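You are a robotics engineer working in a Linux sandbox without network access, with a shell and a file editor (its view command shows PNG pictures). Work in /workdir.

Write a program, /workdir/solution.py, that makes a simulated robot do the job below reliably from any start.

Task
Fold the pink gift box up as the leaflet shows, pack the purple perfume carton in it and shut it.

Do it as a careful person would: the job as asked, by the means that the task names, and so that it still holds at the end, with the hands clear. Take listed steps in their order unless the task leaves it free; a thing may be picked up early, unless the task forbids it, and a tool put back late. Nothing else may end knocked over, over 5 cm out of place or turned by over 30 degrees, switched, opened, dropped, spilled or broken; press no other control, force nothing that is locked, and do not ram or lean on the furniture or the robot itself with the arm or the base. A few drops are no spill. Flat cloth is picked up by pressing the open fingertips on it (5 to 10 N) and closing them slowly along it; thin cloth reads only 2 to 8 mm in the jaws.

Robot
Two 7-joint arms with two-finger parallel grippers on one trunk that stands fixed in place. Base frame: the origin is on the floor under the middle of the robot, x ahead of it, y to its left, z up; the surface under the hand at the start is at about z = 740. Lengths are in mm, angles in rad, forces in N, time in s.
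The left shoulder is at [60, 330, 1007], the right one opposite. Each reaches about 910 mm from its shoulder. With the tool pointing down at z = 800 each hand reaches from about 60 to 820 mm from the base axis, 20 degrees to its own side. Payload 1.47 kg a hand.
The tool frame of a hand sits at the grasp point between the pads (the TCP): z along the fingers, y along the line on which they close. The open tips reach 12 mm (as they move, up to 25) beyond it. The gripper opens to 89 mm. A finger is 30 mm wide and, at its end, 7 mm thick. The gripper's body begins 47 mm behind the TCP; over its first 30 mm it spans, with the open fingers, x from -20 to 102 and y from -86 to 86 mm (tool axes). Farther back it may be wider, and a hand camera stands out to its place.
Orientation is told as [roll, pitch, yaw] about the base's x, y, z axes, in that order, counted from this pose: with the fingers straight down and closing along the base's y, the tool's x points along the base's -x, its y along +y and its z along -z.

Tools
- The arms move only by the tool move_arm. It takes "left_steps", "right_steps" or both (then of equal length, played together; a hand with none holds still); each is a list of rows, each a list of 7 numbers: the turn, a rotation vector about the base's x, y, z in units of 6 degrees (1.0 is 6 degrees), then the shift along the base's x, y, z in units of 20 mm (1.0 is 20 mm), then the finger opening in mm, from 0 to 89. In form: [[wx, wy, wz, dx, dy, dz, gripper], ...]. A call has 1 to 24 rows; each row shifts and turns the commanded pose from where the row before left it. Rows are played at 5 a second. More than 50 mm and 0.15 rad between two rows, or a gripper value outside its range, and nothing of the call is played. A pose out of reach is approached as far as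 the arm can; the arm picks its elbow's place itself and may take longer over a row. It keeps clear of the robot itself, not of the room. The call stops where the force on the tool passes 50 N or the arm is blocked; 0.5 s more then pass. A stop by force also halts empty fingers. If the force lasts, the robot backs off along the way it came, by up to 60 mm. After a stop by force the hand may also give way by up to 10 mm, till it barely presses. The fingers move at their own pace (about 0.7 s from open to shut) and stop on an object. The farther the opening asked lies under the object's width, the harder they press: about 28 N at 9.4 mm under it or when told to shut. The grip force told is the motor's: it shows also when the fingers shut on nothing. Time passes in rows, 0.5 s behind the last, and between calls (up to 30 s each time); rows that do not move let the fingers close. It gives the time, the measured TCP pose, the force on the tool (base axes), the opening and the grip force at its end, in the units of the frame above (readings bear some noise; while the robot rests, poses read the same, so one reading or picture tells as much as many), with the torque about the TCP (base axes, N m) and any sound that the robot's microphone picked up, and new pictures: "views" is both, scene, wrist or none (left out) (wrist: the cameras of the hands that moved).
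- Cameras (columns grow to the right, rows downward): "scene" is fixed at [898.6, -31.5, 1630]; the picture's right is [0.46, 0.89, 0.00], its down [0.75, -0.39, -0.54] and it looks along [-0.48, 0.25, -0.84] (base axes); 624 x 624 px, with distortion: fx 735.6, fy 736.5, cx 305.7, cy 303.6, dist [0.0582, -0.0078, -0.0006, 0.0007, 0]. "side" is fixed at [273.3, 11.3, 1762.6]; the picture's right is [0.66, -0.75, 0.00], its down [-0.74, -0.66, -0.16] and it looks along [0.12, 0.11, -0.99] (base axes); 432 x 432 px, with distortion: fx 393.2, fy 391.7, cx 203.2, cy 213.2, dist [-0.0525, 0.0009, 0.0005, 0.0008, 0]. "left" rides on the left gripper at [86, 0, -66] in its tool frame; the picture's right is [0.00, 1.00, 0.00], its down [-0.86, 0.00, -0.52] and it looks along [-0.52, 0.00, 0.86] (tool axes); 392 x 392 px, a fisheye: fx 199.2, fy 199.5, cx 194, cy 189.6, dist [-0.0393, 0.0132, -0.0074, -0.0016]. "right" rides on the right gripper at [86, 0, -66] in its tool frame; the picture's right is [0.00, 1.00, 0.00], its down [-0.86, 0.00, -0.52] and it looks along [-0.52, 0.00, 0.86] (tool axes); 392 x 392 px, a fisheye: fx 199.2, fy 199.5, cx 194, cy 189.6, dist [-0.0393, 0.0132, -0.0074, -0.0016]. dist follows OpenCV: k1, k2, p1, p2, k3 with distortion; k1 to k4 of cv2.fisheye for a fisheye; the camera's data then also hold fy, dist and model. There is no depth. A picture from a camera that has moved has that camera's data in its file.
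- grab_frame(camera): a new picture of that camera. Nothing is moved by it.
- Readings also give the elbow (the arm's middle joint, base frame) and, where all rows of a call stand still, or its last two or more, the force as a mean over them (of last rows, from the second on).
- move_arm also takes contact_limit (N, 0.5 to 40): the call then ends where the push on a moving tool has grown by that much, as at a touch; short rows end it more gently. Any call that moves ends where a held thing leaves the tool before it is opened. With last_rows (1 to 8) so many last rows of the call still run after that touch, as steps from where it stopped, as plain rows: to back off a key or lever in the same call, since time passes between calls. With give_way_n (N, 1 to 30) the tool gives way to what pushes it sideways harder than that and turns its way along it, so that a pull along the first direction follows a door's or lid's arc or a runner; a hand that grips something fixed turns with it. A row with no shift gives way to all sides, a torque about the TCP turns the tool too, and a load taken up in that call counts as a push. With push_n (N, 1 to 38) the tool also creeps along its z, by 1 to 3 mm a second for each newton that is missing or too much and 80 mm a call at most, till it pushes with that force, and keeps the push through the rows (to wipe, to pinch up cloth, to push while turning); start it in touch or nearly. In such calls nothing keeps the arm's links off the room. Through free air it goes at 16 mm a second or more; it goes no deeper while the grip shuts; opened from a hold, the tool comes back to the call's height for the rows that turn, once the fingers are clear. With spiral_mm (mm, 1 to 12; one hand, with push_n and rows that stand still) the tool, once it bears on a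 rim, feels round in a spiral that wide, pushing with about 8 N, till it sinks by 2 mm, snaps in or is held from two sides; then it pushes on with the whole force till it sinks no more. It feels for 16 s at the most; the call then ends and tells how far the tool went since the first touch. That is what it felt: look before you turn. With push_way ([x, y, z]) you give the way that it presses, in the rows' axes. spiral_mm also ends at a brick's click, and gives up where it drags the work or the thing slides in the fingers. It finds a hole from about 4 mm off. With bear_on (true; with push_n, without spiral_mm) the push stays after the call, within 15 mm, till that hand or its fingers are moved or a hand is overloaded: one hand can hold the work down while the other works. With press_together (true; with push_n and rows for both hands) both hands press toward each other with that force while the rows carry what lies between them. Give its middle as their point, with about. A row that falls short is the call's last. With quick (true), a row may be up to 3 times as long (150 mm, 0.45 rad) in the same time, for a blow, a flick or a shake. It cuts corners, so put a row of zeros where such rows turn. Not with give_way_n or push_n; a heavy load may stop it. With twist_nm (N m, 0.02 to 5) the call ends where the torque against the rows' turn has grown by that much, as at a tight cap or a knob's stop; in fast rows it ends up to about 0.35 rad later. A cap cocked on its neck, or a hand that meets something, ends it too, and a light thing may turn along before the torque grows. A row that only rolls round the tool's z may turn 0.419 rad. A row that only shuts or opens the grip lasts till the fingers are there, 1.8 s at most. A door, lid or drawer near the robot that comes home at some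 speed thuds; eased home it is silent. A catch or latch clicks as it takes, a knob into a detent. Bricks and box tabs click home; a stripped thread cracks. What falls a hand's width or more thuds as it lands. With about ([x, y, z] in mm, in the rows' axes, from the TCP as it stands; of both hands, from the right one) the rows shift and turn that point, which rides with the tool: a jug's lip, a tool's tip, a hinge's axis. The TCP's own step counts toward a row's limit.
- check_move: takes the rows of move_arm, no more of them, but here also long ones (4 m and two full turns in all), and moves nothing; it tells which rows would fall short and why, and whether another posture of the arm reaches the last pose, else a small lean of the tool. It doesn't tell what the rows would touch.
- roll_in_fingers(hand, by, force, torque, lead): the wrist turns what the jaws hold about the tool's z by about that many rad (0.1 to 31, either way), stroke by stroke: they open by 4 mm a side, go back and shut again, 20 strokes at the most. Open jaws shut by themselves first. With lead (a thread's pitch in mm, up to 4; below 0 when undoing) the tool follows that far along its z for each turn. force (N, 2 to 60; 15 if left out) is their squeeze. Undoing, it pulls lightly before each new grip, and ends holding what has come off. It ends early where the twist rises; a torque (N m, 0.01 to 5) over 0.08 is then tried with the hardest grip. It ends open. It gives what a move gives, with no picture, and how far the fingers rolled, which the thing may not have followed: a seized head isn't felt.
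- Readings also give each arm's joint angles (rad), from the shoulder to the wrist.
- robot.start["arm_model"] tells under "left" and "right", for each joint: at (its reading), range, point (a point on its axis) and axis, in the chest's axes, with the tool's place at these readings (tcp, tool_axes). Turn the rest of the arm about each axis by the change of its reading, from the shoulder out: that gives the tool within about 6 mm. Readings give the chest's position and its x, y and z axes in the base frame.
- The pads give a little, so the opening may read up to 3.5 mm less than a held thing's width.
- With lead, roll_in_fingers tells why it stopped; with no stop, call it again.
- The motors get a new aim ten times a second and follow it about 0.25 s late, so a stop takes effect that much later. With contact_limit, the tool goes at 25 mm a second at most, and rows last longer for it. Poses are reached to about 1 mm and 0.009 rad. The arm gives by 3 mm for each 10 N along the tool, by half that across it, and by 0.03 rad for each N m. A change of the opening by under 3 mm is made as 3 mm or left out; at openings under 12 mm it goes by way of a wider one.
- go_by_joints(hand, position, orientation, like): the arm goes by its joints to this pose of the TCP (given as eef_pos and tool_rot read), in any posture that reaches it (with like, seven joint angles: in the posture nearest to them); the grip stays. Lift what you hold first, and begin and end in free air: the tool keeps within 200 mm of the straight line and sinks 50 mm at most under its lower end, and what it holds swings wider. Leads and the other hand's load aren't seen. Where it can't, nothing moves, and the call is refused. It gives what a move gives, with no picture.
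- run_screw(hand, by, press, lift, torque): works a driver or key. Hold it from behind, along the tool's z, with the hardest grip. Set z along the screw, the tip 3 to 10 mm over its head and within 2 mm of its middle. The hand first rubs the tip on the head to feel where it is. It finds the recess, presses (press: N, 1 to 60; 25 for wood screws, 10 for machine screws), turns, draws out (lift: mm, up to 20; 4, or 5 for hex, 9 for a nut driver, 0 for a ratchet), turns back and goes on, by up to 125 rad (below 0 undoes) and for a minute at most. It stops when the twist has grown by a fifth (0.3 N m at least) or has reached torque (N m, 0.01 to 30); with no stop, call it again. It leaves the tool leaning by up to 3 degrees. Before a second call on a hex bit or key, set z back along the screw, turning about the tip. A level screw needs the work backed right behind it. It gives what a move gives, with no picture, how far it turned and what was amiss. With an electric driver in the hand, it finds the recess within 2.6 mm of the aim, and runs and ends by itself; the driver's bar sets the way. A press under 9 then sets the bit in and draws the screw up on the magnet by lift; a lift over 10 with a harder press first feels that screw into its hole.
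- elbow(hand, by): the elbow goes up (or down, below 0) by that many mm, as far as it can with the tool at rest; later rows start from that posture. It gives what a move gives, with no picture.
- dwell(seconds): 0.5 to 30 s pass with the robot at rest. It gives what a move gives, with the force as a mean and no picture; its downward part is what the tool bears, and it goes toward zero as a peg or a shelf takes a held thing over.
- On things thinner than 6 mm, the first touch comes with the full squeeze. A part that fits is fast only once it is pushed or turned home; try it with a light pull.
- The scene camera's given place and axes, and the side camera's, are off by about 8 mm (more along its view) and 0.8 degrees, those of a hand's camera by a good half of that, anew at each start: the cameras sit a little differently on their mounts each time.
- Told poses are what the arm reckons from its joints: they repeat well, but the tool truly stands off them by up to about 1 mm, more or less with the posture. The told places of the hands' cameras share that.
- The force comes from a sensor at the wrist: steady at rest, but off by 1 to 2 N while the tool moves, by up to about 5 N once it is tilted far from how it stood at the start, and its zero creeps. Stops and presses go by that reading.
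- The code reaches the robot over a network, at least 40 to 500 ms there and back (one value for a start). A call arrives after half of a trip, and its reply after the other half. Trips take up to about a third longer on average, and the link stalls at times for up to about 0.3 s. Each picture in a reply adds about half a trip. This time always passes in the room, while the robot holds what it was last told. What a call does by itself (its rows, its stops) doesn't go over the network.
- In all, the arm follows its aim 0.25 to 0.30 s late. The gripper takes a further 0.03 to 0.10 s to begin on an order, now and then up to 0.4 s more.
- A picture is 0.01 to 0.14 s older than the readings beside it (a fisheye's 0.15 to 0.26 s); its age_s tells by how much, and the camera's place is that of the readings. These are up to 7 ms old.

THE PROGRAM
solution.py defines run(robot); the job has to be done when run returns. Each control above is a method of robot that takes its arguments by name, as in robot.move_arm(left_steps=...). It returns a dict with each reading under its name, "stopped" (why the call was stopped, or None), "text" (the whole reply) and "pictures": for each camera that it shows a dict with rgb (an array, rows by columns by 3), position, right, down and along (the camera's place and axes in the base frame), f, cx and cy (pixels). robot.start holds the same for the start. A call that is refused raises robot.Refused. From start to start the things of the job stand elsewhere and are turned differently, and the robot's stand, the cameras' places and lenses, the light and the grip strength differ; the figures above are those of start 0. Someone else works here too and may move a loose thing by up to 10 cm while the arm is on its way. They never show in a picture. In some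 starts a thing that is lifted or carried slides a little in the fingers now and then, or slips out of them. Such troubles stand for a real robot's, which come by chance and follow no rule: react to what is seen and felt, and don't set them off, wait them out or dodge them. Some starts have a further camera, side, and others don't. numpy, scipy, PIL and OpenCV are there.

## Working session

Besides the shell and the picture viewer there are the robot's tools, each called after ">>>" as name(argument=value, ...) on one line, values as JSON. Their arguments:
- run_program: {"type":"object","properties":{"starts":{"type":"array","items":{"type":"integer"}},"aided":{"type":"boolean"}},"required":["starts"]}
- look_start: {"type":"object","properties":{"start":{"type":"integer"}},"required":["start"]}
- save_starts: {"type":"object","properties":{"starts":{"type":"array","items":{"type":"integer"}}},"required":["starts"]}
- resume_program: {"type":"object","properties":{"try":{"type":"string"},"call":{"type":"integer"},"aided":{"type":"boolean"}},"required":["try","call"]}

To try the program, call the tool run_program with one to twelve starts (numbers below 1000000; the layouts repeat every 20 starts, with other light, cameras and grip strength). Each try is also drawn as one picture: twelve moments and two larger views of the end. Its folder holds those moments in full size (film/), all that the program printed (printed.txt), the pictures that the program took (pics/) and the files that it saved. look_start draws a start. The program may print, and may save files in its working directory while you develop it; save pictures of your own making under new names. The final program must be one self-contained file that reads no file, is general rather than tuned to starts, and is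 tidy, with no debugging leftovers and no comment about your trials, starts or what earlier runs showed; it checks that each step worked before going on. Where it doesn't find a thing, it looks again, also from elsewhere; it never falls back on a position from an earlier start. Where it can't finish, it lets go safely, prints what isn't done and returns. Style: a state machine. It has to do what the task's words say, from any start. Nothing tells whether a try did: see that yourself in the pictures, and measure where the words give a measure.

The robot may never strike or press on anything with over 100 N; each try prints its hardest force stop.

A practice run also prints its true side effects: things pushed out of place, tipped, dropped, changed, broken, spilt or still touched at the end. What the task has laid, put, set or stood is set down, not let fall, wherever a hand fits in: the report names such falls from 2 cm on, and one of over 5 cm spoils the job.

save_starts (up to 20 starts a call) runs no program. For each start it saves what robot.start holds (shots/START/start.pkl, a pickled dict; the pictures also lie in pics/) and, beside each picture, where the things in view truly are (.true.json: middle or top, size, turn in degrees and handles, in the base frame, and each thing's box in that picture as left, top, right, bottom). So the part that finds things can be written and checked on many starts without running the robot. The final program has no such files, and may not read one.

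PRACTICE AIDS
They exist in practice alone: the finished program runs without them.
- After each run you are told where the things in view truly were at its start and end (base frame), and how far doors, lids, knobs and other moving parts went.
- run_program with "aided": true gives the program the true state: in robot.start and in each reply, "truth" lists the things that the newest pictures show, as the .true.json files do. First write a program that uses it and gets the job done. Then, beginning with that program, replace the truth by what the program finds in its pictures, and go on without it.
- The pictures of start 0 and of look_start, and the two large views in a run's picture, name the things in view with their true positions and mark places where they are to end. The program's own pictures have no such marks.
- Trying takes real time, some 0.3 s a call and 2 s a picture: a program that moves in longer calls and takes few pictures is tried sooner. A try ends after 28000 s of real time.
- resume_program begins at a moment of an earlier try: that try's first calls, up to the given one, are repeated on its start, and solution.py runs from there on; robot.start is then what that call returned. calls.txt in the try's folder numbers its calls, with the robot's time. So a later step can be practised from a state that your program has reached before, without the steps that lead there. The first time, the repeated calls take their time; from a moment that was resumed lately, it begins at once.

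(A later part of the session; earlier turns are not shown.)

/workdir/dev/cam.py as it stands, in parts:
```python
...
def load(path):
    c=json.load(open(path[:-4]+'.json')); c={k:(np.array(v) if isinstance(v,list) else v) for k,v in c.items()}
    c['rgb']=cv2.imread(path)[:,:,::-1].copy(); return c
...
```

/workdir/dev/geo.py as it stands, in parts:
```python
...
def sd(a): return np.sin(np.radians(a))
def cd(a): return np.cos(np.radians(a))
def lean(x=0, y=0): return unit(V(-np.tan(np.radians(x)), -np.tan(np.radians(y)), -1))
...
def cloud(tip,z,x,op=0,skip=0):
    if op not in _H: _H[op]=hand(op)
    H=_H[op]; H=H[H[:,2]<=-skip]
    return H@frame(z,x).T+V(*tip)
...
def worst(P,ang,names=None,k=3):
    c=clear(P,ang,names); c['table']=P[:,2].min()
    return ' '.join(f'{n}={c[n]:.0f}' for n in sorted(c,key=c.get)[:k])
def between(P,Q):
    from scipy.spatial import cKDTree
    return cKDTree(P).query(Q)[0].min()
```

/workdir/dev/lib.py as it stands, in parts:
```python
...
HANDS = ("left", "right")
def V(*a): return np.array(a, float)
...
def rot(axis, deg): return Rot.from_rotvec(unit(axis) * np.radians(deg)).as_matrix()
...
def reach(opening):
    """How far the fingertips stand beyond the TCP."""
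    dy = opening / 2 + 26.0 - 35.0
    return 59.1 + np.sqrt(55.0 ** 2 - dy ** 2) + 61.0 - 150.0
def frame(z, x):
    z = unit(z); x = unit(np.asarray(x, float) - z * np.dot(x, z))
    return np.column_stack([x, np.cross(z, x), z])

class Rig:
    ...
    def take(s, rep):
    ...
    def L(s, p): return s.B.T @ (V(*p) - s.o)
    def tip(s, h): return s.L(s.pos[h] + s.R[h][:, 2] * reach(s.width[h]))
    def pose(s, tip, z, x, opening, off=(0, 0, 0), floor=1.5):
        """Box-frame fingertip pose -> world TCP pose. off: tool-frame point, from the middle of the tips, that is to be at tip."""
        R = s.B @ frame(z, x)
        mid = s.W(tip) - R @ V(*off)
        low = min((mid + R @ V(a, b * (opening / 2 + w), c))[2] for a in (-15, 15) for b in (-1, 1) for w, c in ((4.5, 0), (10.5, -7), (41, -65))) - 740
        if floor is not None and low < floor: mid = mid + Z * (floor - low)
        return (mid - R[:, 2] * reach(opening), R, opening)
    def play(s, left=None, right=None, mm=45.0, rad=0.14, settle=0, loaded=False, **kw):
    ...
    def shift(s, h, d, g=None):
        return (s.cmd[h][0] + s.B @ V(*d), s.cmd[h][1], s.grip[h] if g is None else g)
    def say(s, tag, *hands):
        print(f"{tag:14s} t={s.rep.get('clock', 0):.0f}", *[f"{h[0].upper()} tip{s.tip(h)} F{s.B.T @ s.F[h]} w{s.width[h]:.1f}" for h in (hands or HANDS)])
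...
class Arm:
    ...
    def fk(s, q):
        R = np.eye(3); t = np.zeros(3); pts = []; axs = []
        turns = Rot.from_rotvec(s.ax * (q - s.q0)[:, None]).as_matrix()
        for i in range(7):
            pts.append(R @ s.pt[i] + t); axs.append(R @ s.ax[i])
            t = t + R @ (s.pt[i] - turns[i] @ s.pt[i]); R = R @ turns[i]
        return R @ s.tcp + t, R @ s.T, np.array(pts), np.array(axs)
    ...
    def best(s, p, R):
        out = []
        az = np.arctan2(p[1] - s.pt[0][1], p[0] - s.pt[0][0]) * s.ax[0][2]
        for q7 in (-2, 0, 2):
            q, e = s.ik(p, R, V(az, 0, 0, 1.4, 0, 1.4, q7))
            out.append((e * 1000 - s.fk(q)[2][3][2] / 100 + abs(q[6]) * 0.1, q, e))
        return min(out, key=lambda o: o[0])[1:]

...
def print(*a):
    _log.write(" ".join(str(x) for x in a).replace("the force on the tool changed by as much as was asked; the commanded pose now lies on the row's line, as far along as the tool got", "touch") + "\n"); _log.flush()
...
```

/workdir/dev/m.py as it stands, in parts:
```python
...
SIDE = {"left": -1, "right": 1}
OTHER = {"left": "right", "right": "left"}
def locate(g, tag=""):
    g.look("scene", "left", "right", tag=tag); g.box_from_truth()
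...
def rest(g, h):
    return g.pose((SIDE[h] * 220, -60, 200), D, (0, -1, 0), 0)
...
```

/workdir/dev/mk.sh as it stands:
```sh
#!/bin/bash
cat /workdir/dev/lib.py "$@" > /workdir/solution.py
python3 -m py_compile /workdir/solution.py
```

```bash
cd /workdir; cat dev/o.py; echo ------; cat dev/r6.py; echo ------; cat dev/geo.py; echo ------; cat dev/t_wing.py
```

```text
def fork(g, s, x, z, op, tilt=0):
    u = V(s * cd(tilt), 0, -sd(tilt))
    return g.pose(V(s * x, 0, z) + u * op / 2, lean(s * tilt, 0), (0, -1, 0), op)
SWEEP = ((95, 70.6), (89, 67.7), (85.5, 64.4), (79, 61.6), (72, 57.8), (71, 53.7), (71, 48.7), (71.7, 43))
def roll_in(g, h):
    s = SIDE[h]; F = lambda *a: fork(g, s, *a)
    g.go(h, F(240, 130, 0, 0)); g.play(**{h: [F(185, 100, 0, 8), F(175, 55, 0, 10)]}, settle=1)
    g.play(**{h: [F(152, 55, 0, 10), F(128, 66, 0, 8), F(108, 70, 0, 4)]}, mm=8)
    g.play(**{h: [F(x, z, 0) for x, z in SWEEP]}, mm=2.5, settle=1, loaded=True); chain(g, h, "swept")
    g.play(**{h: [F(72, 52, 0), F(76, 64, 0)]}, mm=5, settle=1)
    g.play(**{h: [F(77, 64, op) for op in (15, 30, 45, 60)]}, settle=2)
    g.play(**{h: F(77, 64, 60, 25)}, settle=1); chain(g, h, "tilt")
    for a, b in (((77, 64, 60, 25), (62, 63, 37, 25)), ((62, 63, 37, 25), (56, 42, 41, 10)), ((56, 42, 41, 10), (56, 25, 41, 0)), ((56, 25, 41, 0), (64, 13, 32, 0))):
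        g.play(**{h: [F(x, z, float(round(o)), t) for x, z, o, t in np.linspace(a, b, 7)[1:]]}, settle=2, loaded=True); chain(g, h, f"{b}")
    unhold(g, OTHER[h])
    for op, z in ((24, 10), (15, 10), (0, 10)):
        g.play(**{h: [F(min(96 - op, 89.75 - op / 2), z, op)] * 2}, settle=3, loaded=True); chain(g, h, f"pinch {op}")
    if g.width[h] > 11: return
    g.play(**{h: F(89.75 - 15, 10, 30)}, settle=3)
    g.play(**{h: F(89.75 - 15, 75, 30)}); chain(g, h, "let go")
    g.play(**{h: F(88, 75, 0)}, settle=2); g.play(**{h: F(88, 62, 0)}, settle=1)
    for n in (10, 20, 28):
        press(g, h, 0.25 * own(g, h) - Z, n, 8); chain(g, h, f"top {n}")
    g.play(**{h: F(88, 120, 0)}); g.go(h, rest(g, h))
def side(g, h):
    hold_far(g, OTHER[h]); locate(g)
    seat_ears(g, h)
    if not any(peel3(g, h, SIDE[h], (0, -1, 0)) for _ in range(3)): return
    steer(g, h)
    if g.parts[h + " outer wall"]["now"] > 30: roll_in(g, h)
    locate(g, "side")
def lift_side(g, h):
    s = SIDE[h]; P = lambda x, z, y=-37: g.pose((s * x, y, z), lean(0, -50), (s, 0, 0), 0)
    g.play(**{h: g.shift(h, (s * 20, 0, 60))}); g.go(h, P(215, 70, -80)); g.play(**{h: P(198, 14, -62)}, settle=2)
    g.play(**{h: [P(198, 6, -60), P(198, 6, -46), P(196, 12)]}, mm=6, settle=1); chain(g, h, "under")
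    g.play(**{h: [P(192, 22), P(178, 38), P(157, 52)]}, mm=8, settle=1); chain(g, h, "half")
    g.play(**{h: [P(127, 72), P(108, 76), P(98, 76)]}, mm=8, settle=1, loaded=True); chain(g, h, "up")
    g.play(**{h: [P(127, 72), P(170, 55), P(200, 70, -60), P(230, 130, -60)]}, mm=15); chain(g, h, "free")
def side(g, h, seat=True):
    hold_far(g, OTHER[h]); locate(g)
    if seat: seat_ears(g, h)
    if not any(peel3(g, h, SIDE[h], (0, 1, 0)) for _ in range(3)): return
    lift_side(g, h)
    if g.parts[h + " outer wall"]["now"] > 30: roll_in(g, h)
    locate(g, "side")
def steer(g, h):
    s = SIDE[h]
    def pad(x, z, phi, op):
        n = V(-s * sd(phi), 0, cd(phi)); d = V(-s * cd(phi), 0, -sd(phi))
        return g.pose(V(s * x, -18, z) + n * op / 2 - d * 3.9, d * cd(15) + Y * sd(15), Y, op)
    def K(a, phi, op=8, r=24, off=4):
        return pad(93.2 + 59 * cd(a) + r * cd(phi) + off * sd(phi), 1.5 + 59 * sd(a) + r * sd(phi) - off * cd(phi), phi, op)
    g.play(**{h: pad(222, 25, 50, 42)}, settle=2)
    g.play(**{h: [pad(212, 6, 50, 42), pad(188, 6, 50, 42)]}, mm=8)
    g.play(**{h: K(10, 52, 42, off=1.5)}, mm=6); chain(g, h, "under")
    g.play(**{h: [K(10, 52, op, off=min(4, 1.5 + (42 - op) / 12)) for op in (34, 26, 18, 12, 8)]}, settle=2)
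    for a0, a1 in ((10, 40), (40, 70), (70, 96)):
        g.play(**{h: [K(a, np.interp(a, (10, 50, 96), (52, 70, 88)), r=np.interp(a, (10, 96), (24, 29))) for a in np.linspace(a0, a1, 6)[1:]]}, settle=1, loaded=True); chain(g, h, f"steer {a1}")
    g.play(**{h: [K(a, np.interp(a, (50, 96), (76, 88)), r=30) for a in np.linspace(96, 50, 7)[1:]]})
    g.play(**{h: K(50, 76, 30, r=30, off=15)}, settle=2); g.play(**{h: [K(50, 76, 30, r=75, off=15), pad(250, 130, 90, 30)]}); chain(g, h, "free")
def side(g, h, seat=True):
    hold_far(g, OTHER[h]); locate(g)
    if seat: seat_ears(g, h)
    if not any(peel3(g, h, SIDE[h], (0, 1, 0)) for _ in range(3)): return
    steer(g, h)
    if g.parts[h + " outer wall"]["now"] > 30: roll_in(g, h)
    locate(g, "side")
------
def run(robot):
    g = Rig(robot); locate(g)
    side(g, "right", False)
------
import numpy as np, cv2
from scipy.spatial.transform import Rotation as Rot
import sys; sys.path.insert(0,'/workdir/dev')
exec(open('/workdir/dev/lib.py').read().split('class Rig')[0])
def sd(a): return np.sin(np.radians(a))
def cd(a): return np.cos(np.radians(a))
def lean(x=0, y=0): return unit(V(-np.tan(np.radians(x)), -np.tan(np.radians(y)), -1))
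def rect(x0,x1,y0,y1): return [(x0,y0),(x1,y0),(x1,y1),(x0,y1)]
# name: parent, hinge point, outward direction, outline
PAN={'base':(None,None,None,rect(-93,93,-54,54)),
 'front':('base',(0,-54),(0,-1),rect(-90,90,-107.3,-54)),
 'back':('base',(0,54),(0,1),rect(-90,90,54,107)),
 'lid':('back',(0,107),(0,1),rect(-82,82,107,211.6)),
 'tuck':('lid',(0,211.6),(0,1),[(-82,211.6),(82,211.6),(82,245),(70,258),(-70,258),(-82,245)])}
for s,n in((-1,'L'),(1,'R')):
    for t,w in((-1,'front'),(1,'back')):
        PAN[n+w+'ear']=(w,(s*90,0),(s,0),[(s*a,t*b) for a,b in[(90,57),(135,57),(139.5,62),(139.5,89.5),(115,104),(90,105)]])
    PAN[n+'wing']=('lid',(s*82,0),(s,0),[(s*a,b) for a,b in[(82,112),(100,116),(114,127),(123,141),(126.7,157),(126.7,190),(82,208)]])
    PAN[n+'A']=('base',(s*93.2,0),(s,0),rect(s*93.2,s*146.3,-55.5,55.5))
    PAN[n+'B']=(n+'A',(s*146.3,0),(s,0),rect(s*146.3,s*153.2,-52,52))
    PAN[n+'C']=(n+'B',(s*153.2,0),(s,0),[(s*153.2,-51.3),(s*204.6,-48.5),(s*204.6,48.5),(s*153.2,51.3)])
def place(ang):
    T={'base':(np.eye(3),np.zeros(3))}
    for n,(p,h,o,_) in PAN.items():
        if p is None: continue
        R=rot(np.cross(V(*o,0),Z),ang.get(n,0)); h=V(*h,1.5); A,t=T[p]
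        T[n]=(A@R,t+A@(h-R@h))
    return T
def hand(op):
    """Surface points; origin at the middle of the tips, tool axes."""
    P=[]
    def slab(b0,b1,x0,x1,f,step=4):
        for b in np.linspace(b0,b1,int((b1-b0)/step)+2):
            y0,y1=f(b)
            for x in np.linspace(x0,x1,int((x1-x0)/step)+2): P.extend([(x,y0,-b),(x,y1,-b)])
            for y in np.linspace(y0,y1,int(abs(y1-y0)/step)+2):
                P.extend([(x0,y,-b),(x1,y,-b)])
                if b in(b0,b1): P.extend((x,y,-b) for x in np.linspace(x0,x1,int((x1-x0)/step)+2))
    r=reach(op)
    for s in(-1,1):
        slab(0,7,-15,15,lambda b:(s*op/2,s*(op/2+4.5+6*b/7)),3)
        slab(7,36,-15,15,lambda b:(s*op/2,s*(op/2+10.5)))
        slab(36,65,-16,16,lambda b:(s*op/2,s*(op/2+12+29*(b-36)/29)))
        slab(65,r+90,-18,18,lambda b:(0,s*np.interp(b,[65,r+90],[op/2+41,52])),6)
    slab(r+47,r+77,-20,20,lambda b:(-52,52),8); slab(r+77,r+230,-40,40,lambda b:(-52,52),10)
    slab(r+47,r+100,58,102,lambda b:(-22,22),8); slab(r+90,r+125,30,100,lambda b:(-22,22),10)
    return np.array(P)
_H={}
def cloud(tip,z,x,op=0,skip=0):
    if op not in _H: _H[op]=hand(op)
    H=_H[op]; H=H[H[:,2]<=-skip]
    return H@frame(z,x).T+V(*tip)
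def polydist(Q,poly):
    poly=np.array(poly,float); a=poly; b=np.roll(poly,-1,0); d=b-a
    w=Q[:,None]-a; t=np.clip((w*d).sum(-1)/(d*d).sum(-1),0,1)
    e=np.linalg.norm(w-t[...,None]*d,axis=-1).min(1)
    c=d[:,0]*w[...,1]-d[:,1]*w[...,0]
    return np.where((c>=0).all(1)|(c<=0).all(1),0,e)
def clear(P,ang,names=None):
    T=place(ang); out={}
    for n in names or PAN:
        R,t=T[n]; Q=(P-t)@R
        out[n]=float(np.hypot(polydist(Q[:,:2],PAN[n][3]),Q[:,2]-1.5).min()-1.5)
    return out
def worst(P,ang,names=None,k=3):
    c=clear(P,ang,names); c['table']=P[:,2].min()
    return ' '.join(f'{n}={c[n]:.0f}' for n in sorted(c,key=c.get)[:k])
def between(P,Q):
    from scipy.spatial import cKDTree
    return cKDTree(P).query(Q)[0].min()
------
exec(open('/workdir/dev/geo.py').read())
TIP = np.array([(a, b, c) for a in (-15, 15) for b, c in ((-4.5, 0), (4.5, 0), (-10.5, -7), (10.5, -7))])
def wing_pose(s, w, lid=5, r=33, v=48, gap=0):
    up = V(0, sd(lid), cd(lid)); inw = V(0, -cd(lid), sd(lid))
    e = X * s * cd(w) + inw * sd(w); n = X * s * sd(w) - inw * cd(w)
    z = lean(s * np.interp(w, (0, 90, 180), (62, 62, 50)), np.interp(w, (0, 60, 120, 180), (20, 0, -30, -48)))
    x = V(s, 0, 0); C = TIP @ frame(z, x).T
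    k = C[np.argsort(C @ n)[:2]].mean(0); k = k - n * (k @ n) + n * (C @ n).min()
    return V(s * 82, 54, 54.5) + up * v + e * r + n * (1.5 + gap) - k, z, x
base = dict(front=90, back=90, lid=-5, LA=90, LB=90, LC=90, RA=90, RB=90, RC=90, Lfrontear=90, Rfrontear=90, Lbackear=90, Rbackear=90)
H = cloud((-25, -22, 6), lean(-20, -15), (0, -1, 0))
print("holder", worst(H[H[:, 2] > 12], {**base, "Lwing": 92}, k=4))
H2 = cloud((-20, -12, 6), lean(-20, -8), (-1, 0, 0))
print("holder2", worst(H2[H2[:, 2] > 12], {**base, "Lwing": 92}, k=4))
for w in (0, 30, 60, 90, 120, 150, 170, 180):
    p, z, x = wing_pose(1, w); P = cloud(p, z, x); A = {**base, "Rwing": w}
    print(w, p, worst(P, A, k=4), "| upper", worst(cloud(p, z, x, skip=12), A), "| hands", round(between(P, H)), round(between(P, H2)))
```

```bash
cd /workdir; ls runs/055_start3 runs/055_start3/film; ls runs/055_start3/pics | tail -8; cat runs/055_start3/log.txt; cat dev/cam.py; cat dev/mont.py; ls start0/pics
```

```text
runs/055_start3:
calls.txt
film
film.png
log.txt
pics
printed.txt
solution.py
trace.txt

runs/055_start3/film:
00_575s.png
01_591s.png
02_618s.png
03_625s.png
04_633s.png
05_657s.png
06_666s.png
07_686s.png
08_690s.png
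09_699s.png
10_704s.png
11_709s.png
535_scene.json
535_scene.png
540_scene.json
540_scene.png
541_left.json
541_left.png
542_right.json
542_right.png
  >  FW=88 LIW=85 LLW=-1 LOW=90 LWT=95 lid=-5 RBE=84 RFE=86 box (array([511., 139.,   2.]), -86.0, 0)
hold           t=590 L tip[-42.   -4.4   7.9] F[-0.7 -3.  23.8] w0.0
  >  BW=88 FW=88 LIW=86 LLW=-1 LOW=90 LWT=94 lid=-5 RBE=84 RFE=86 box (array([0., 0., 1.]), -86.0, 0)
p1 [204.   -0.5   0.5] [ 7.  -1.6  3.9]
peeled    [198.6  -0.4  44.7] F [ 0.9  0.5 -0.3] w 41.5 ABC [-0.0, 0.3, 26.4] ears 85.5 84.1 walls 88.1 88.1 [0. 0. 1.]
under     [153.6 -17.9  45.2] F [ 2.   0.6 -0.5] w 42.0 ABC [9.1, 5.5, 38.0] ears 85.5 84.1 walls 88.1 88.1 [0. 0. 1.]
steer 40  [151.3 -18.5  66.2] F [ 1.8  0.2 -0.8] w 8.4 ABC [29.7, None, 39.9] ears 85.5 84.1 walls 88.1 88.1 [0. 0. 1.]
steer 70  [121.1 -18.2  91.3] F [ 4.8 -2.4  5.2] w 3.6 ABC [68.6, -1.4, 12.9] ears 87.2 87.2 walls 88.1 88.1 [0. 0. 1.]
steer 96  [ 89.5 -18.2  95.9] F [ 4.6 -2.3  4.6] w 5.2 ABC [90.5, 0.5, 3.3] ears 90.1 None walls 88.1 88.1 [0. 0. 1.]
free      [235.1 -18.3 134. ] F [0.3 0.3 0.3] w 30.0 ABC [45.2, 1.4, 20.1] ears 85.7 84.2 walls 88.1 88.1 [0. 0. 1.]
   OFF right 4.7 0.004
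swept     [69.6  1.4 47. ] F [0.2 0.7 3.7] w 0.0 ABC [89.0, 84.8, 42.2] ears 89.4 None walls 88.1 88.1 [0. 0. 1.]
tilt      [102.8   0.   50.8] F [ 0.6 -0.1  1.1] w 60.0 ABC [68.5, 66.6, 32.5] ears 87.2 None walls 88.1 88.1 [0. 0. 1.]
(62, 63, 37, 25) [79.9  0.4 55.3] F [1.1 0.8 1.1] w 37.6 ABC [86.6, 57.9, 27.5] ears 89.1 None walls 88.1 88.1 [0. 0. 1.]
(56, 42, 41, 10) [77.7  0.8 39.1] F [0.7 0.8 1.2] w 40.8 ABC [88.5, 78.5, 37.4] ears 89.3 None walls 88.1 88.1 [0. 0. 1.]
(56, 25, 41, 0) [77.1  0.7 24.9] F [-0.5 -0.7  0.4] w 40.8 ABC [87.7, 91.9, 43.4] ears 89.2 None walls 88.1 88.1 [0. 0. 1.]
(64, 13, 32, 0) [80.6  0.7 13.1] F [-0.5  0.4  1.5] w 31.9 ABC [88.7, 98.2, 53.8] ears 89.4 None walls 88.2 88.2 [0.1 1.  1. ]
pinch 24  [84.5  0.9 10.2] F [ 0.7 -0.  -0.6] w 23.2 ABC [88.7, 89.4, 73.8] ears 89.4 None walls 88.2 88.2 [1.1 1.9 2. ]
   STOPPED: stopped in row 5 (right hand): the held thing left the tool; the commanded pose is now the measured one
pinch 15  [89.   0.1 10.2] F [ 0.5  0.4 -0.2] w 14.8 ABC [89.5, 79.9, 99.2] ears 89.5 None walls 88.2 88.2 [-0.9  1.1  1. ]
   HEARD heard: click, click
pinch 0   [90.2  0.4 10.4] F [ 1.3 -0.6  2.8] w 9.2 ABC [89.8, 80.8, 99.7] ears 89.5 None walls 88.8 88.8 [0.1 1.  2. ]
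let go    [90.5 -0.2 75.3] F [ 0.5  0.3 -0.6] w 30.4 ABC [89.5, 80.8, 98.3] ears 89.5 None walls 89.0 88.9 [0. 0. 1.]
top 10    [88.1 -1.  56.1] F [ 0.7 -0.6 11. ] w 0.0 ABC [90.3, 81.5, 97.7] ears 89.7 None walls 89.3 89.2 [0.1 1.  1. ]
top 20    [87.6 -0.9 54.9] F [ 2.4 -2.9 21.9] w 0.0 ABC [90.5, 92.7, 87.8] ears 90.0 None walls 89.3 89.3 [0.1 1.  1. ]
top 28    [87.5 -0.8 54.7] F [ 2.9 -3.2 29.8] w 0.0 ABC [90.5, 93.9, 86.5] ears 90.0 None walls 89.3 89.3 [0.1 1.  1. ]
  > side BW=89 FW=89 LFE=90 LIW=86 LLW=-1 LOW=90 LWT=94 lid=-5 RFE=90 RIW=86 ROW=90 RWT=93 box (array([0., 0., 1.]), -86.0, 0)
import numpy as np, cv2, json, pickle
def load(path):
    c=json.load(open(path[:-4]+'.json')); c={k:(np.array(v) if isinstance(v,list) else v) for k,v in c.items()}
    c['rgb']=cv2.imread(path)[:,:,::-1].copy(); return c
def project(c,P):
    d=np.asarray(P,float)-c['position']; x,y,z=d@c['right'],d@c['down'],d@c['along']; k=c['dist']
    if c['model']=='fisheye':
        r=np.hypot(x,y)+1e-9; t=np.arctan2(r,z); s=t*(1+k[0]*t**2+k[1]*t**4+k[2]*t**6+k[3]*t**8)/r; u,v=x*s,y*s
    else:
        a,b=x/z,y/z; r2=a*a+b*b; s=1+k[0]*r2+k[1]*r2**2+k[4]*r2**3
        u=a*s+2*k[2]*a*b+k[3]*(r2+2*a*a); v=b*s+k[2]*(r2+2*b*b)+2*k[3]*a*b
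    return np.stack([c['f']*u+c['cx'],c['fy']*v+c['cy']],-1)
def topview(c,xr,yr,step,z=741.5):
    xs=np.arange(xr[1],xr[0],-step); ys=np.arange(yr[1],yr[0],-step)
    P=np.stack([*np.meshgrid(xs,ys,indexing='ij'),np.full((len(xs),len(ys)),z)],-1)
    uv=project(c,P).astype(np.float32)
    return cv2.remap(c['rgb'],uv[...,0],uv[...,1],cv2.INTER_LINEAR)
#!/usr/bin/env python3
"""mont.py out cols size files...  (file[:x0,y0,x1,y1])"""
import sys, cv2, numpy as np, os
out, cols, size = sys.argv[1], int(sys.argv[2]), int(sys.argv[3])
ims=[]
for f in sys.argv[4:]:
    c=None
    if ':' in f: f,c=f.split(':'); c=[int(v) for v in c.split(',')]
    im=cv2.imread(f)
    if c: im=im[c[1]:c[3],c[0]:c[2]]
    k=size/im.shape[1]
    im=cv2.resize(im,(size,int(round(im.shape[0]*k))),interpolation=cv2.INTER_CUBIC if k>1 else cv2.INTER_AREA)
    cv2.putText(im,os.path.basename(f)[:-4],(4,16),0,0.5,(0,255,255),1,cv2.LINE_AA)
    ims.append(im)
H=max(i.shape[0] for i in ims)
ims=[np.pad(i,((0,H-i.shape[0]),(0,0),(0,0))) for i in ims]
while len(ims)%cols: ims.append(np.zeros_like(ims[0]))
cv2.imwrite(out,np.vstack([np.hstack(ims[k:k+cols]) for k in range(0,len(ims),cols)]),[cv2.IMWRITE_JPEG_QUALITY,90])
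000_left.json
000_left.png
000_right.json
000_right.png
000_scene.json
000_scene.png
000_side.json
000_side.png
```

View /workdir/start0/pics/000_scene.png

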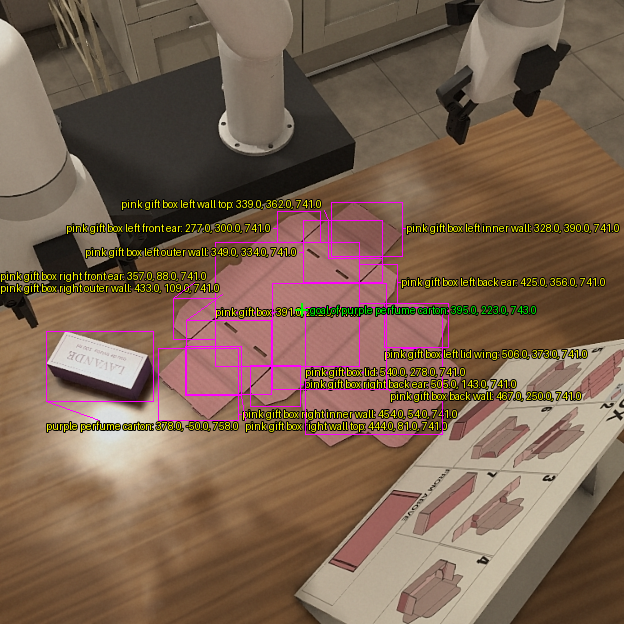

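```bash
cd /workdir; python3 dev/mont.py /tmp/a.jpg 3 520 runs/055_start3/pics/540_scene.png runs/055_start3/pics/541_left.png runs/055_start3/pics/542_right.png; ls /tmp/*.png /tmp/*.jpg 2>/dev/null | head -50; ls /workdir
```

```text
/tmp/a.jpg
/tmp/m.png
/tmp/tv.jpg
__pycache__
dev
pics
runs
shots
solution.py
start0
```

View /tmp/a.jpg

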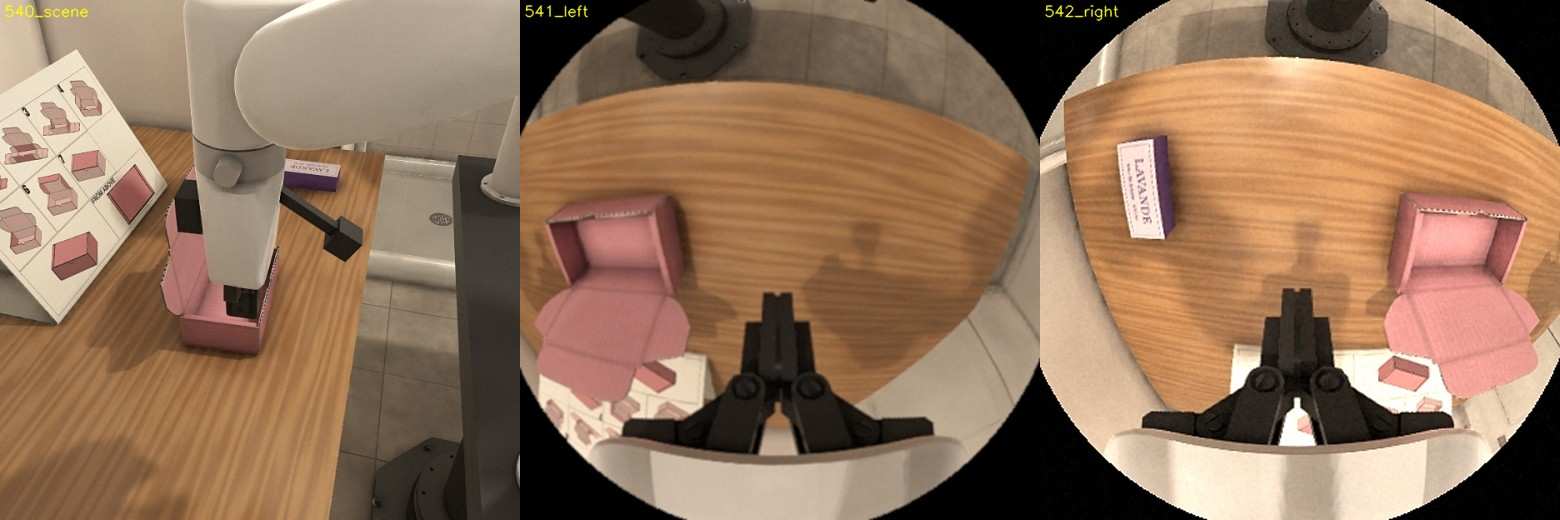

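```bash
cd /workdir; cat > dev/t_wing.py <<'E'
exec(open('/workdir/dev/geo.py').read())
import pickle
src=open('/workdir/dev/lib.py').read(); exec('class Arm'+src.split('class Arm')[1].split('def _arms')[0])
m=pickle.load(open("/workdir/shots/0/start.pkl","rb"))["arm_model"]; arm={h:Arm(m[h],V(0,0,1007)) for h in HANDS}
TIP = np.array([(a, b, c) for a in (-15, 15) for b, c in ((-4.5, 0), (4.5, 0), (-10.5, -7), (10.5, -7))])
def wing_pose(s, w, lid=5, r=31, v=48, gap=0):
    up = V(0, sd(lid), cd(lid)); inw = V(0, -cd(lid), sd(lid))
    e = X * s * cd(w) + inw * sd(w); n = X * s * sd(w) - inw * cd(w)
    z = lean(s * np.interp(w, (0, 90, 180), (60, 60, 45)), np.interp(w, (0, 60, 120, 180), (20, 0, -30, -45)))
    x = V(s, 0, 0); C = TIP @ frame(z, x).T
    return V(s * 82, 54, 54.5) + up * v + e * r + n * (1.5 + gap - (C @ n).min()), z, x
base = dict(front=90, back=90, lid=-5, LA=90, LB=90, LC=90, RA=90, RB=90, RC=90, Lfrontear=90, Rfrontear=90, Lbackear=90, Rbackear=90)
H = cloud((-28, -54, 32), lean(-15, 0), (-1, 0, 0), 30)
print("holder", worst(H, {**base, "Lwing": 95}, k=5))
B=rot(Z,-90)
for o in (V(500,140,740),V(430,140,740)):
  for s,h in ((1,'right'),(-1,'left')):
    print(o,h)
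    R=B@frame(lean(s*15,0),(s,0,0)); q,e=arm[h].best(o+B@V(s*28,-54,32)-R[:,2]*20,R); print(' clamp',np.degrees(q).round(),round(e,3),arm[h].fk(q)[2][3])
    for w,lid in ((-5,5),(30,5),(60,5),(90,5),(120,5),(150,10),(170,15),(180,20),(180,40),(180,60)):
        p, z, x = wing_pose(s, w, lid); P = cloud(p, z, x); A = {**base, "RL"[s<0]+"wing": w,'lid':-lid}
        R=B@frame(z,x); q,e=arm[h].best(o+B@p-R[:,2]*reach(0),R)
        print(w, lid, p, *( (worst(P, A, k=3), "| upper", worst(cloud(p, z, x, skip=12), A), "| hands", round(between(P, H))) if s>0 and o[0]>450 else ()), np.degrees(q).round(), round(e,3), arm[h].fk(q)[2][3])
E
python3 dev/t_wing.py
```

```text
holder front=13 Lwing=16 base=25 table=28 LB=32
[500. 140. 740.] right
 clamp [ 44.  29.   3. 112.  19.  29. 121.] 0.0 [ 194.  -197.3 1237.3]
-5 5 [111.6  75.9 100.8] Rwing=0 lid=26 RA=44 | upper Rwing=3 lid=35 table=47 | hands 145 [13. 39.  4. 96. 69. 66. 74.] 0.0 [ 277.7 -277.7 1203.2]
30 5 [113.9  51.4 102.9] Rwing=-0 lid=23 RA=43 | upper Rwing=3 lid=35 table=48 | hands 135 [ 15.  31.   3. 108.  76.  59.  59.] 0.0 [ 249.  -277.7 1231. ]
60 5 [106.9  36.8 104.2] Rwing=-0 lid=24 RA=41 | upper Rwing=7 lid=31 tuck=47 | hands 122 [ 18.  26.   2. 115.  84.  54.  46.] 0.0 [ 227.6 -273.3 1246.4]
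90 5 [ 91.2  27.3 105. ] Rwing=-0 lid=25 RB=36 | upper Rwing=12 lid=30 RB=44 | hands 104 [ 24.  22.   1. 121.  98.  46.  25.] 0.0 [ 205.4 -263.2 1258. ]
120 5 [ 73.6  27.4 105. ] Rwing=-0 lid=18 RB=37 | upper Rwing=10 lid=23 tuck=39 | hands 87 [ 34.  20.  -1. 123. 115.  31.   5.] 0.0 [ 182.7 -246.6 1265.1]
150 10 [ 57.8  42.6 105.3] Rwing=0 lid=8 tuck=31 | upper Rwing=8 lid=12 tuck=31 | hands 78 [ 43.  22.  -4. 117. 129.  20.  -8.] 0.0 [ 178.3 -223.6 1258.6]
170 15 [ 53.1  52.2 104.7] Rwing=0 lid=3 tuck=32 | upper Rwing=8 lid=9 tuck=32 | hands 78 [ 49.  24.  -8. 113. 145.  14. -23.] 0.0 [ 175.9 -207.7 1252.4]
180 20 [ 51.   59.8 103.5] lid=0 Rwing=0 tuck=35 | upper Rwing=8 lid=8 tuck=35 | hands 80 [ 54.  26. -13. 111. 153.  13. -31.] 0.0 [ 173.5 -195.6 1247.1]
180 40 [51.  76.8 98. ] lid=0 Rwing=0 back=37 | upper Rwing=11 lid=11 back=39 | hands 89 [ 50.  29. -10. 108. 151.  12. -30.] 0.0 [ 187.1 -194.1 1239.4]
180 60 [51.  90.1 88.1] Rwing=-0 lid=0 RA=32 | upper Rwing=10 lid=10 RA=32 | hands 93 [ 48.  31.  -9. 105. 149.  13. -28.] 0.0 [ 197.6 -189.6 1230.5]
[500. 140. 740.] left
 clamp [ 18.   7.   0. 143.  31.  29.  81.] 0.0 [ 145.   301.7 1290.8]
-5 5 [-111.6   75.9  100.8] [-17.  39.   3.  94.  50.  86.  65.] 0.0 [ 275.5  394.  1202.1]
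30 5 [-113.9   51.4  102.9] [-18.  31.   3. 107.  54.  80.  51.] 0.0 [ 246.7  389.5 1231. ]
60 5 [-106.9   36.8  104.2] [-18.  25.   2. 116.  59.  75.  39.] 0.0 [ 224.1  380.7 1250.1]
90 5 [-91.2  27.3 105. ] [-14.  18.   0. 127.  68.  69.  20.] 0.0 [ 198.1  364.7 1268.3]
120 5 [-73.6  27.4 105. ] [ -6.  10.  -1. 137.  82.  55.   3.] 0.0 [ 160.   342.4 1287.1]
150 10 [-57.8  42.6 105.3] [  3.   7.  -3. 140.  95.  44.  -6.] 0.0 [ 145.3  328.3 1292.1]
170 15 [-53.1  52.2 104.7] [  9.   6.  -4. 141. 106.  37. -16.] 0.0 [ 140.7  321.6 1293.4]
180 20 [-51.   59.8 103.5] [ 27.   7. -20. 141. 114.  35. -21.] 0.0 [ 141.8  309.3 1292.4]
180 40 [-51.   76.8  98. ] [ 18.  10. -12. 137. 113.  35. -21.] 0.0 [ 158.7  308.9 1287. ]
180 60 [-51.   90.1  88.1] [ 14.  13.  -8. 134. 114.  35. -22.] 0.0 [ 175.7  309.1 1280.4]
[430. 140. 740.] right
 clamp [ 50.  22.   3. 123.  20.  24. 125.] 0.0 [ 161.8 -206.2 1257.9]
-5 5 [111.6  75.9 100.8] [ 16.  28.   3. 113.  74.  63.  67.] 0.0 [ 237.6 -277.8 1240.1]
30 5 [113.9  51.4 102.9] [ 19.  21.   2. 123.  82.  57.  53.] 0.0 [ 207.  -278.4 1260.6]
60 5 [106.9  36.8 104.2] [ 24.  17.  -0. 129.  91.  53.  40.] 0.0 [ 184.6 -275.  1271.7]
90 5 [ 91.2  27.3 105. ] [ 30.  14.  -0. 134. 106.  45.  19.] 0.0 [ 164.1 -270.4 1279.4]
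120 5 [ 73.6  27.4 105. ] [ 48.  12.  -9. 134. 126.  31.  -2.] 0.0 [ 140.2 -253.7 1283.3]
150 10 [ 57.8  42.6 105.3] [ 51.  15.  -7. 127. 144.  20. -20.] 0.0 [ 143.3 -237.6 1277.5]
170 15 [ 53.1  52.2 104.7] [ 70.  18. -24. 124. 157.  17. -30.] 0.0 [ 127.3 -210.4 1271.2]
180 20 [ 51.   59.8 103.5] [ 83.  22. -38. 123. 161.  16. -29.] 0.0 [ 109.1 -185.6 1262.6]
180 40 [51.  76.8 98. ] [ 75.  23. -31. 120. 159.  17. -30.] 0.0 [ 126.2 -184.5 1258.1]
180 60 [51.  90.1 88.1] [ 70.  25. -27. 118. 159.  17. -31.] 0.0 [ 140.5 -181.  1251.8]
[430. 140. 740.] left
 clamp [ 24.  -3.  -1. 156.  34.  25.  82.] 0.0 [  94.2  315.7 1302.3]
-5 5 [-111.6   75.9  100.8] [-19.  28.   2. 112.  50.  83.  58.] 0.0 [ 235.7  386.8 1240.5]
30 5 [-113.9   51.4  102.9] [-19.  21.   1. 122.  54.  79.  45.] 0.0 [ 206.1  379.8 1261.5]
60 5 [-106.9   36.8  104.2] [-17.  15.  -1. 131.  59.  75.  33.] 0.0 [ 182.5  368.8 1275.5]
90 5 [-91.2  27.3 105. ] [-14.   9.  -2. 140.  68.  69.  16.] 0.0 [ 152.9  355.9 1288.6]
120 5 [-73.6  27.4 105. ] [ 11.  -1. -20. 151.  82.  55.  -0.] 0.0 [ 106.1  339.7 1300.9]
150 10 [-57.8  42.6 105.3] [  7.  -5.  -7. 154.  97.  43.  -9.] 0.0 [  87.8  333.1 1303.3]
170 15 [-53.1  52.2 104.7] [ 13.  -6.  -7. 154. 110.  36. -19.] 0.0 [  83.5  331.5 1303.7]
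180 20 [-51.   59.8 103.5] [ 16.  -5.  -7. 154. 118.  33. -26.] 0.0 [  87.2  329.5 1303.4]
180 40 [-51.   76.8  98. ] [ 15.  -1.  -8. 150. 118.  34. -26.] 0.0 [ 106.6  324.6 1300.9]
180 60 [-51.   90.1  88.1] [ 14.   3.  -7. 148. 119.  35. -28.] 0.0 [ 126.4  320.1 1297. ]
```

```bash
cd /workdir; cat > dev/p.py <<'E'

def clamp(g, h):
    s = SIDE[h]; z = lean(s * 15, 0); x = (s, 0, 0); p = V(s * 28, -54, 32)
    g.go(h, g.pose(p - z * 110, z, x, 30)); g.play(**{h: g.pose(p - z * 35, z, x, 30)}); g.play(**{h: g.pose(p, z, x, 30)}, mm=15, settle=1)
    g.play(**{h: g.pose(p, z, x, 0)}, settle=4); g.say("clamp", h)
def unclamp(g, h):
    g.play(**{h: g.shift(h, (0, 0, 0), 30)}, settle=2)
    g.play(**{h: g.shift(h, -g.B.T @ g.R[h][:, 2] * 110)}); g.go(h, rest(g, h))
def wing_pose(s, w, lid=5, r=31, v=48, gap=0):
    up = V(0, sd(lid), cd(lid)); inw = V(0, -cd(lid), sd(lid))
    e = X * s * cd(w) + inw * sd(w); n = X * s * sd(w) - inw * cd(w)
    z = lean(s * np.interp(w, (0, 90, 180), (60, 60, 52)), np.interp(w, (0, 60, 120, 180), (20, 0, -28, -42)))
    x = V(s, 0, 0); C = TIP @ frame(z, x).T
    return V(s * 82, 54, 54.5) + up * v + e * r + n * (1.5 + gap - (C @ n).min()), z, x
def state(g, h, tag, *names):
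    got = {}
    for c in (h, OTHER[h], "scene"):
        g.take(g.r.grab_frame(camera=c)); got.update(g.fresh)
    b = got.get("pink gift box")
    print(f"{tag:9s}", g.tip(h), "F", g.B.T @ g.F[h], "other", g.B.T @ g.F[OTHER[h]], [got.get(n, {}).get("now") for n in names], *((g.L(b["centre"]), b["yaw"], b["tilt"]) if b else ()))
def fold_wing(g, h, back=22):
    s = SIDE[h]; lid = -g.parts["lid"]["now"]
    clamp(g, OTHER[h])
    P = lambda w, l, **k: g.pose(*wing_pose(s, w, l, **k), 0)
    p, z, x = wing_pose(s, 0, lid, gap=10)
    g.go(h, g.pose(p + V(s * 110, 0, 50), z, x, 0)); g.play(**{h: [g.pose(p + V(s * 45, 0, 0), z, x, 0), P(0, lid, gap=10)]}, mm=25)
    last = (0, lid)
    for nxt in ((30, lid), (90, lid), (150, lid + 5), (180, lid + 12), (180, max(back, lid + 18))):
        g.play(**{h: [P(w, l) for w, l in np.linspace(last, nxt, 7)[1:]]}, settle=1, loaded=True); last = nxt
        state(g, h, f"{nxt}", h + " lid wing", "lid", "back wall")
    l = last[1]
    g.play(**{h: [P(180, (l + lid) / 2 + 5)] + [P(w, (l + lid) / 2) for w in (160, 140, 120, 100, 80, 60)] + [P(60, (l + lid) / 2, gap=50)]})
    state(g, h, "free", h + " lid wing", "lid", "back wall")
    g.play(**{h: g.shift(h, (s * 60, -30, 60))}); g.go(h, rest(g, h)); unclamp(g, OTHER[h])
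E
cat > dev/r7.py <<'E'
def run(robot):
    g = Rig(robot); locate(g)
    fold_wing(g, "right"); locate(g, "right done")
    fold_wing(g, "left", 60); locate(g, "left done")
E
dev/mk.sh dev/m.py dev/n.py dev/o.py dev/p.py dev/r7.py
```

```text
(no output)
```

>>> resume_program(try="055_start3", call=491, aided=true)

```text
start 3: the program ran to its end; ended at 848 s after 92 calls; force stops 0; side effects: none; picture: runs/056_start3/film.png
truly, at the start (base frame, mm): pink gift box middle [475.0, 142.0, 741.0], turned -97.0 degrees; purple perfume carton middle [557.0, -112.0, 758.0], turned 21.0 degrees; pink gift box inside top [479.0, 142.0, 743.0], turned -97.0 degrees; pink gift box right inner wall middle [452.0, -36.0, 741.0], turned to 0.0 degrees (shut 90.0, open 0.0); pink gift box right wall top middle [456.0, -7.0, 741.0], turned to 0.0 degrees (shut 90.0, open 0.0); pink gift box right back ear middle [539.0, 19.0, 741.0], turned to 0.0 degrees (shut 90.0, open 0.0); pink gift box right outer wall middle [460.0, 23.0, 741.0], turned to -0.0 degrees (shut 90.0, open 0.0); pink gift box right lid wing middle [622.0, 21.0, 741.0], turned to 0.0 degrees (shut 90.0, open 0.0); pink gift box right front ear middle [382.0, 40.0, 741.0], turned to -0.0 degrees (shut 90.0, open 0.0); pink gift box left front ear middle [411.0, 265.0, 741.0], turned to -0.0 degrees (shut 90.0, open 0.0); pink gift box front wall middle [396.0, 152.0, 741.0], turned to 0.0 degrees (shut 90.0, open 0.0); pink gift box left outer wall middle [491.0, 261.0, 741.0], turned to -0.0 degrees (shut 90.0, open 0.0); pink gift box back wall middle [555.0, 132.0, 741.0], turned to -0.0 degrees (shut 90.0, open 0.0); pink gift box left wall top middle [494.0, 291.0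, 741.0], turned to 0.0 degrees (shut 90.0, open 0.0); pink gift box left inner wall middle [498.0, 320.0, 741.0], turned to 0.0 degrees (shut 90.0, open 0.0); pink gift box lid middle [633.0, 122.0, 741.0], turned to -0.0 degrees (shut 90.0, open 0.0)
truly, at the end (base frame, mm): pink gift box middle [512.0, 138.0, 741.0], turned -86.0 degrees; purple perfume carton middle [466.0, -264.0, 758.0], turned 0.0 degrees; pink gift box inside top [516.0, 139.0, 743.0], turned -86.0 degrees; pink gift box right lid wing middle [572.0, 62.0, 851.0], turned to 96.5 degrees (shut 90.0, open 0.0); pink gift box left lid wing middle [561.0, 222.0, 851.0], turned to 95.1 degrees (shut 90.0, open 0.0); pink gift box right wall top middle [518.0, 48.0, 794.0], turned to 93.0 degrees (shut 90.0, open 0.0); pink gift box left wall top middle [505.0, 228.0, 794.0], turned to 93.5 degrees (shut 90.0, open 0.0); pink gift box right front ear middle [487.0, 46.0, 767.0], turned to 89.5 degrees (shut 90.0, open 0.0); pink gift box right outer wall middle [518.0, 45.0, 768.0], turned to 89.5 degrees (shut 90.0, open 0.0); pink gift box left outer wall middle [505.0, 232.0, 768.0], turned to 89.5 degrees (shut 90.0, open 0.0); pink gift box right inner wall middle [517.0, 52.0, 768.0], turned to 86.2 degrees (shut 90.0, open 0.0); pink gift box left inner wall middle [506.0, 225.0, 768.0], turned to 85.7 degrees (shut 90.0, open 0.0); pink gift box tuck flap middle [610.0, 145.0, 915.0], turned to -0.0 degrees (shut 90.0, open 0.0); pink gift box lid middle [584.0, 143.0, 844.0], turned to -19.2 degrees (shut 90.0, open 0.0); pink gift box front wall middle [458.0, 135.0, 768.0], turned to 89.8 degrees (shut 90.0, open 0.0); pink gift box back wall middle [566.0, 142.0, 768.0], turned to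 89.3 degrees (shut 90.0, open 0.0)
truly, parts that move: pink gift box right inner wall turns from 90 (shut) to 0 (open) degrees: 0 at the start, 0 to 99.7 on the way, 86.2 at the end; pink gift box right wall top turns from 90 (shut) to 0 (open) degrees: 0 at the start, -1.4 to 98.2 on the way, 93 at the end; pink gift box right back ear turns from 90 (shut) to 0 (open) degrees: 0 at the start, 0 to 90.1 on the way, 89.4 at the end; pink gift box right outer wall turns from 90 (shut) to 0 (open) degrees: -0 at the start, -0 to 90.5 on the way, 89.5 at the end; pink gift box right lid wing turns from 90 (shut) to 0 (open) degrees: 0 at the start, 0 to 172 on the way, 96.5 at the end; pink gift box right front ear turns from 90 (shut) to 0 (open) degrees: -0 at the start, -0 to 90.1 on the way, 89.5 at the end; pink gift box left front ear turns from 90 (shut) to 0 (open) degrees: -0 at the start, -0 to 89.5 on the way, 89.5 at the end; pink gift box front wall turns from 90 (shut) to 0 (open) degrees: 0 at the start, 0 to 91.4 on the way, 89.8 at the end
```

```bash
cd /workdir; dev/lg
```

```text
/workdir/runs/056_start3/
  >  BW=89 FW=89 LIW=86 LLW=-1 LOW=90 LWT=94 lid=-5 RBE=90 RFE=90 RIW=86 ROW=90 RWT=93 box (array([511., 139.,   1.]), -86.0, 0)
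clamp          t=724 L tip[-28.3 -53.6  32.1] F[0.2 0.7 0.3] w2.9
(30, 4.8) [114.1  51.  104. ] F [1.5 2.1 0.6] other [-0.6 -1.1  0.2] [13.2, 2.0, 91.4] [ 1.  -0.1  2. ] -86.0 1
(90, 4.8) [ 94.3  27.8 104.8] F [ 3.8  2.  -0.3] other [-3.2 -1.3  0. ] [73.9, 8.3, 91.5] [-0.9  1.1  4. ] -86.0 2
(150, 9.8) [ 59.   41.3 105.3] F [ 2.4 -1.2 -0.4] other [-1.7  2.2  0.6] [145.2, -3.2, 88.9] [-0.9  2.1  2. ] -85.0 0
(180, 16.8) [ 51.8  53.7 103.7] F [ 2.9 -2.  -0.5] other [-2.5  3.1  1.2] [163.0, -7.7, None] [-1.9  2.1  2. ] -84.0 0
(180, 22.8) [ 50.9  59.5 103.3] F [ 2.3 -2.9 -0.3] other [-1.5  3.3  1.5] [172.0, -9.3, None] [-0.8  3.1  2. ] -84.0 1
free      [151.5  69.2 100.4] F [ 0.5  0.6 -0.1] other [0.3 0.3 0. ] [96.7, -1.5, 89.1] [1.1 0.9 2. ] -86.0 0
  > right done BW=89 FW=90 LIW=86 LLW=-1 LOW=90 LWT=94 lid=-1 RBE=90 RFE=90 RIW=86 RLW=97 ROW=90 RWT=93 box (array([0., 0., 1.]), -86.0, 0)
clamp          t=796 R tip[ 28.3 -54.1  32.7] F[0.8 0.4 0. ] w2.9
(30, 1.4) [-113.9   47.7  103.3] F [-0.8  3.4 -0.4] other [ 1.  -1.  -0.1] [13.3, 6.2, 91.4] [0. 0. 3.] -86.0 1
(90, 1.4) [-93.1  24.1 103.5] F [-2.8  3.2 -1.2] other [ 3.2 -1.6  0.8] [80.6, 6.9, 91.4] [2.1 0.9 3. ] -86.0 2
(150, 6.4) [-58.   37.4 105.2] F [-2.2  0.3 -1.1] other [1.9 1.6 0.1] [145.2, -1.9, 89.8] [1.1 0.9 2. ] -87.0 0
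(180, 13.4) [-53.   51.5 104.4] F [-3.2 -1.3 -1.1] other [2.3 2.2 0.8] [150.0, -7.3, None] [3.2 2.8 2. ] -88.0 0
(180, 60) [-50.   87.3  91. ] F [-1.5 -3.3  2. ] other [1.4 4.  2.2] [172.0, -42.5, 84.8] [3.3 4.8 3. ] -88.0 1
free      [-153.    82.1   94. ] F [-0.2  1.8 -0.9] other [1.  0.2 0. ] [95.1, -19.3, 89.1] [1.1 0.9 2. ] -86.0 0
  > left done BW=89 FW=90 LBE=90 LIW=86 LLW=95 LOW=90 LWT=94 lid=-19 RFE=90 RIW=86 RLW=96 ROW=90 RWT=93 box (array([1.1, 0.9, 1. ]), -86.0, 0)
```

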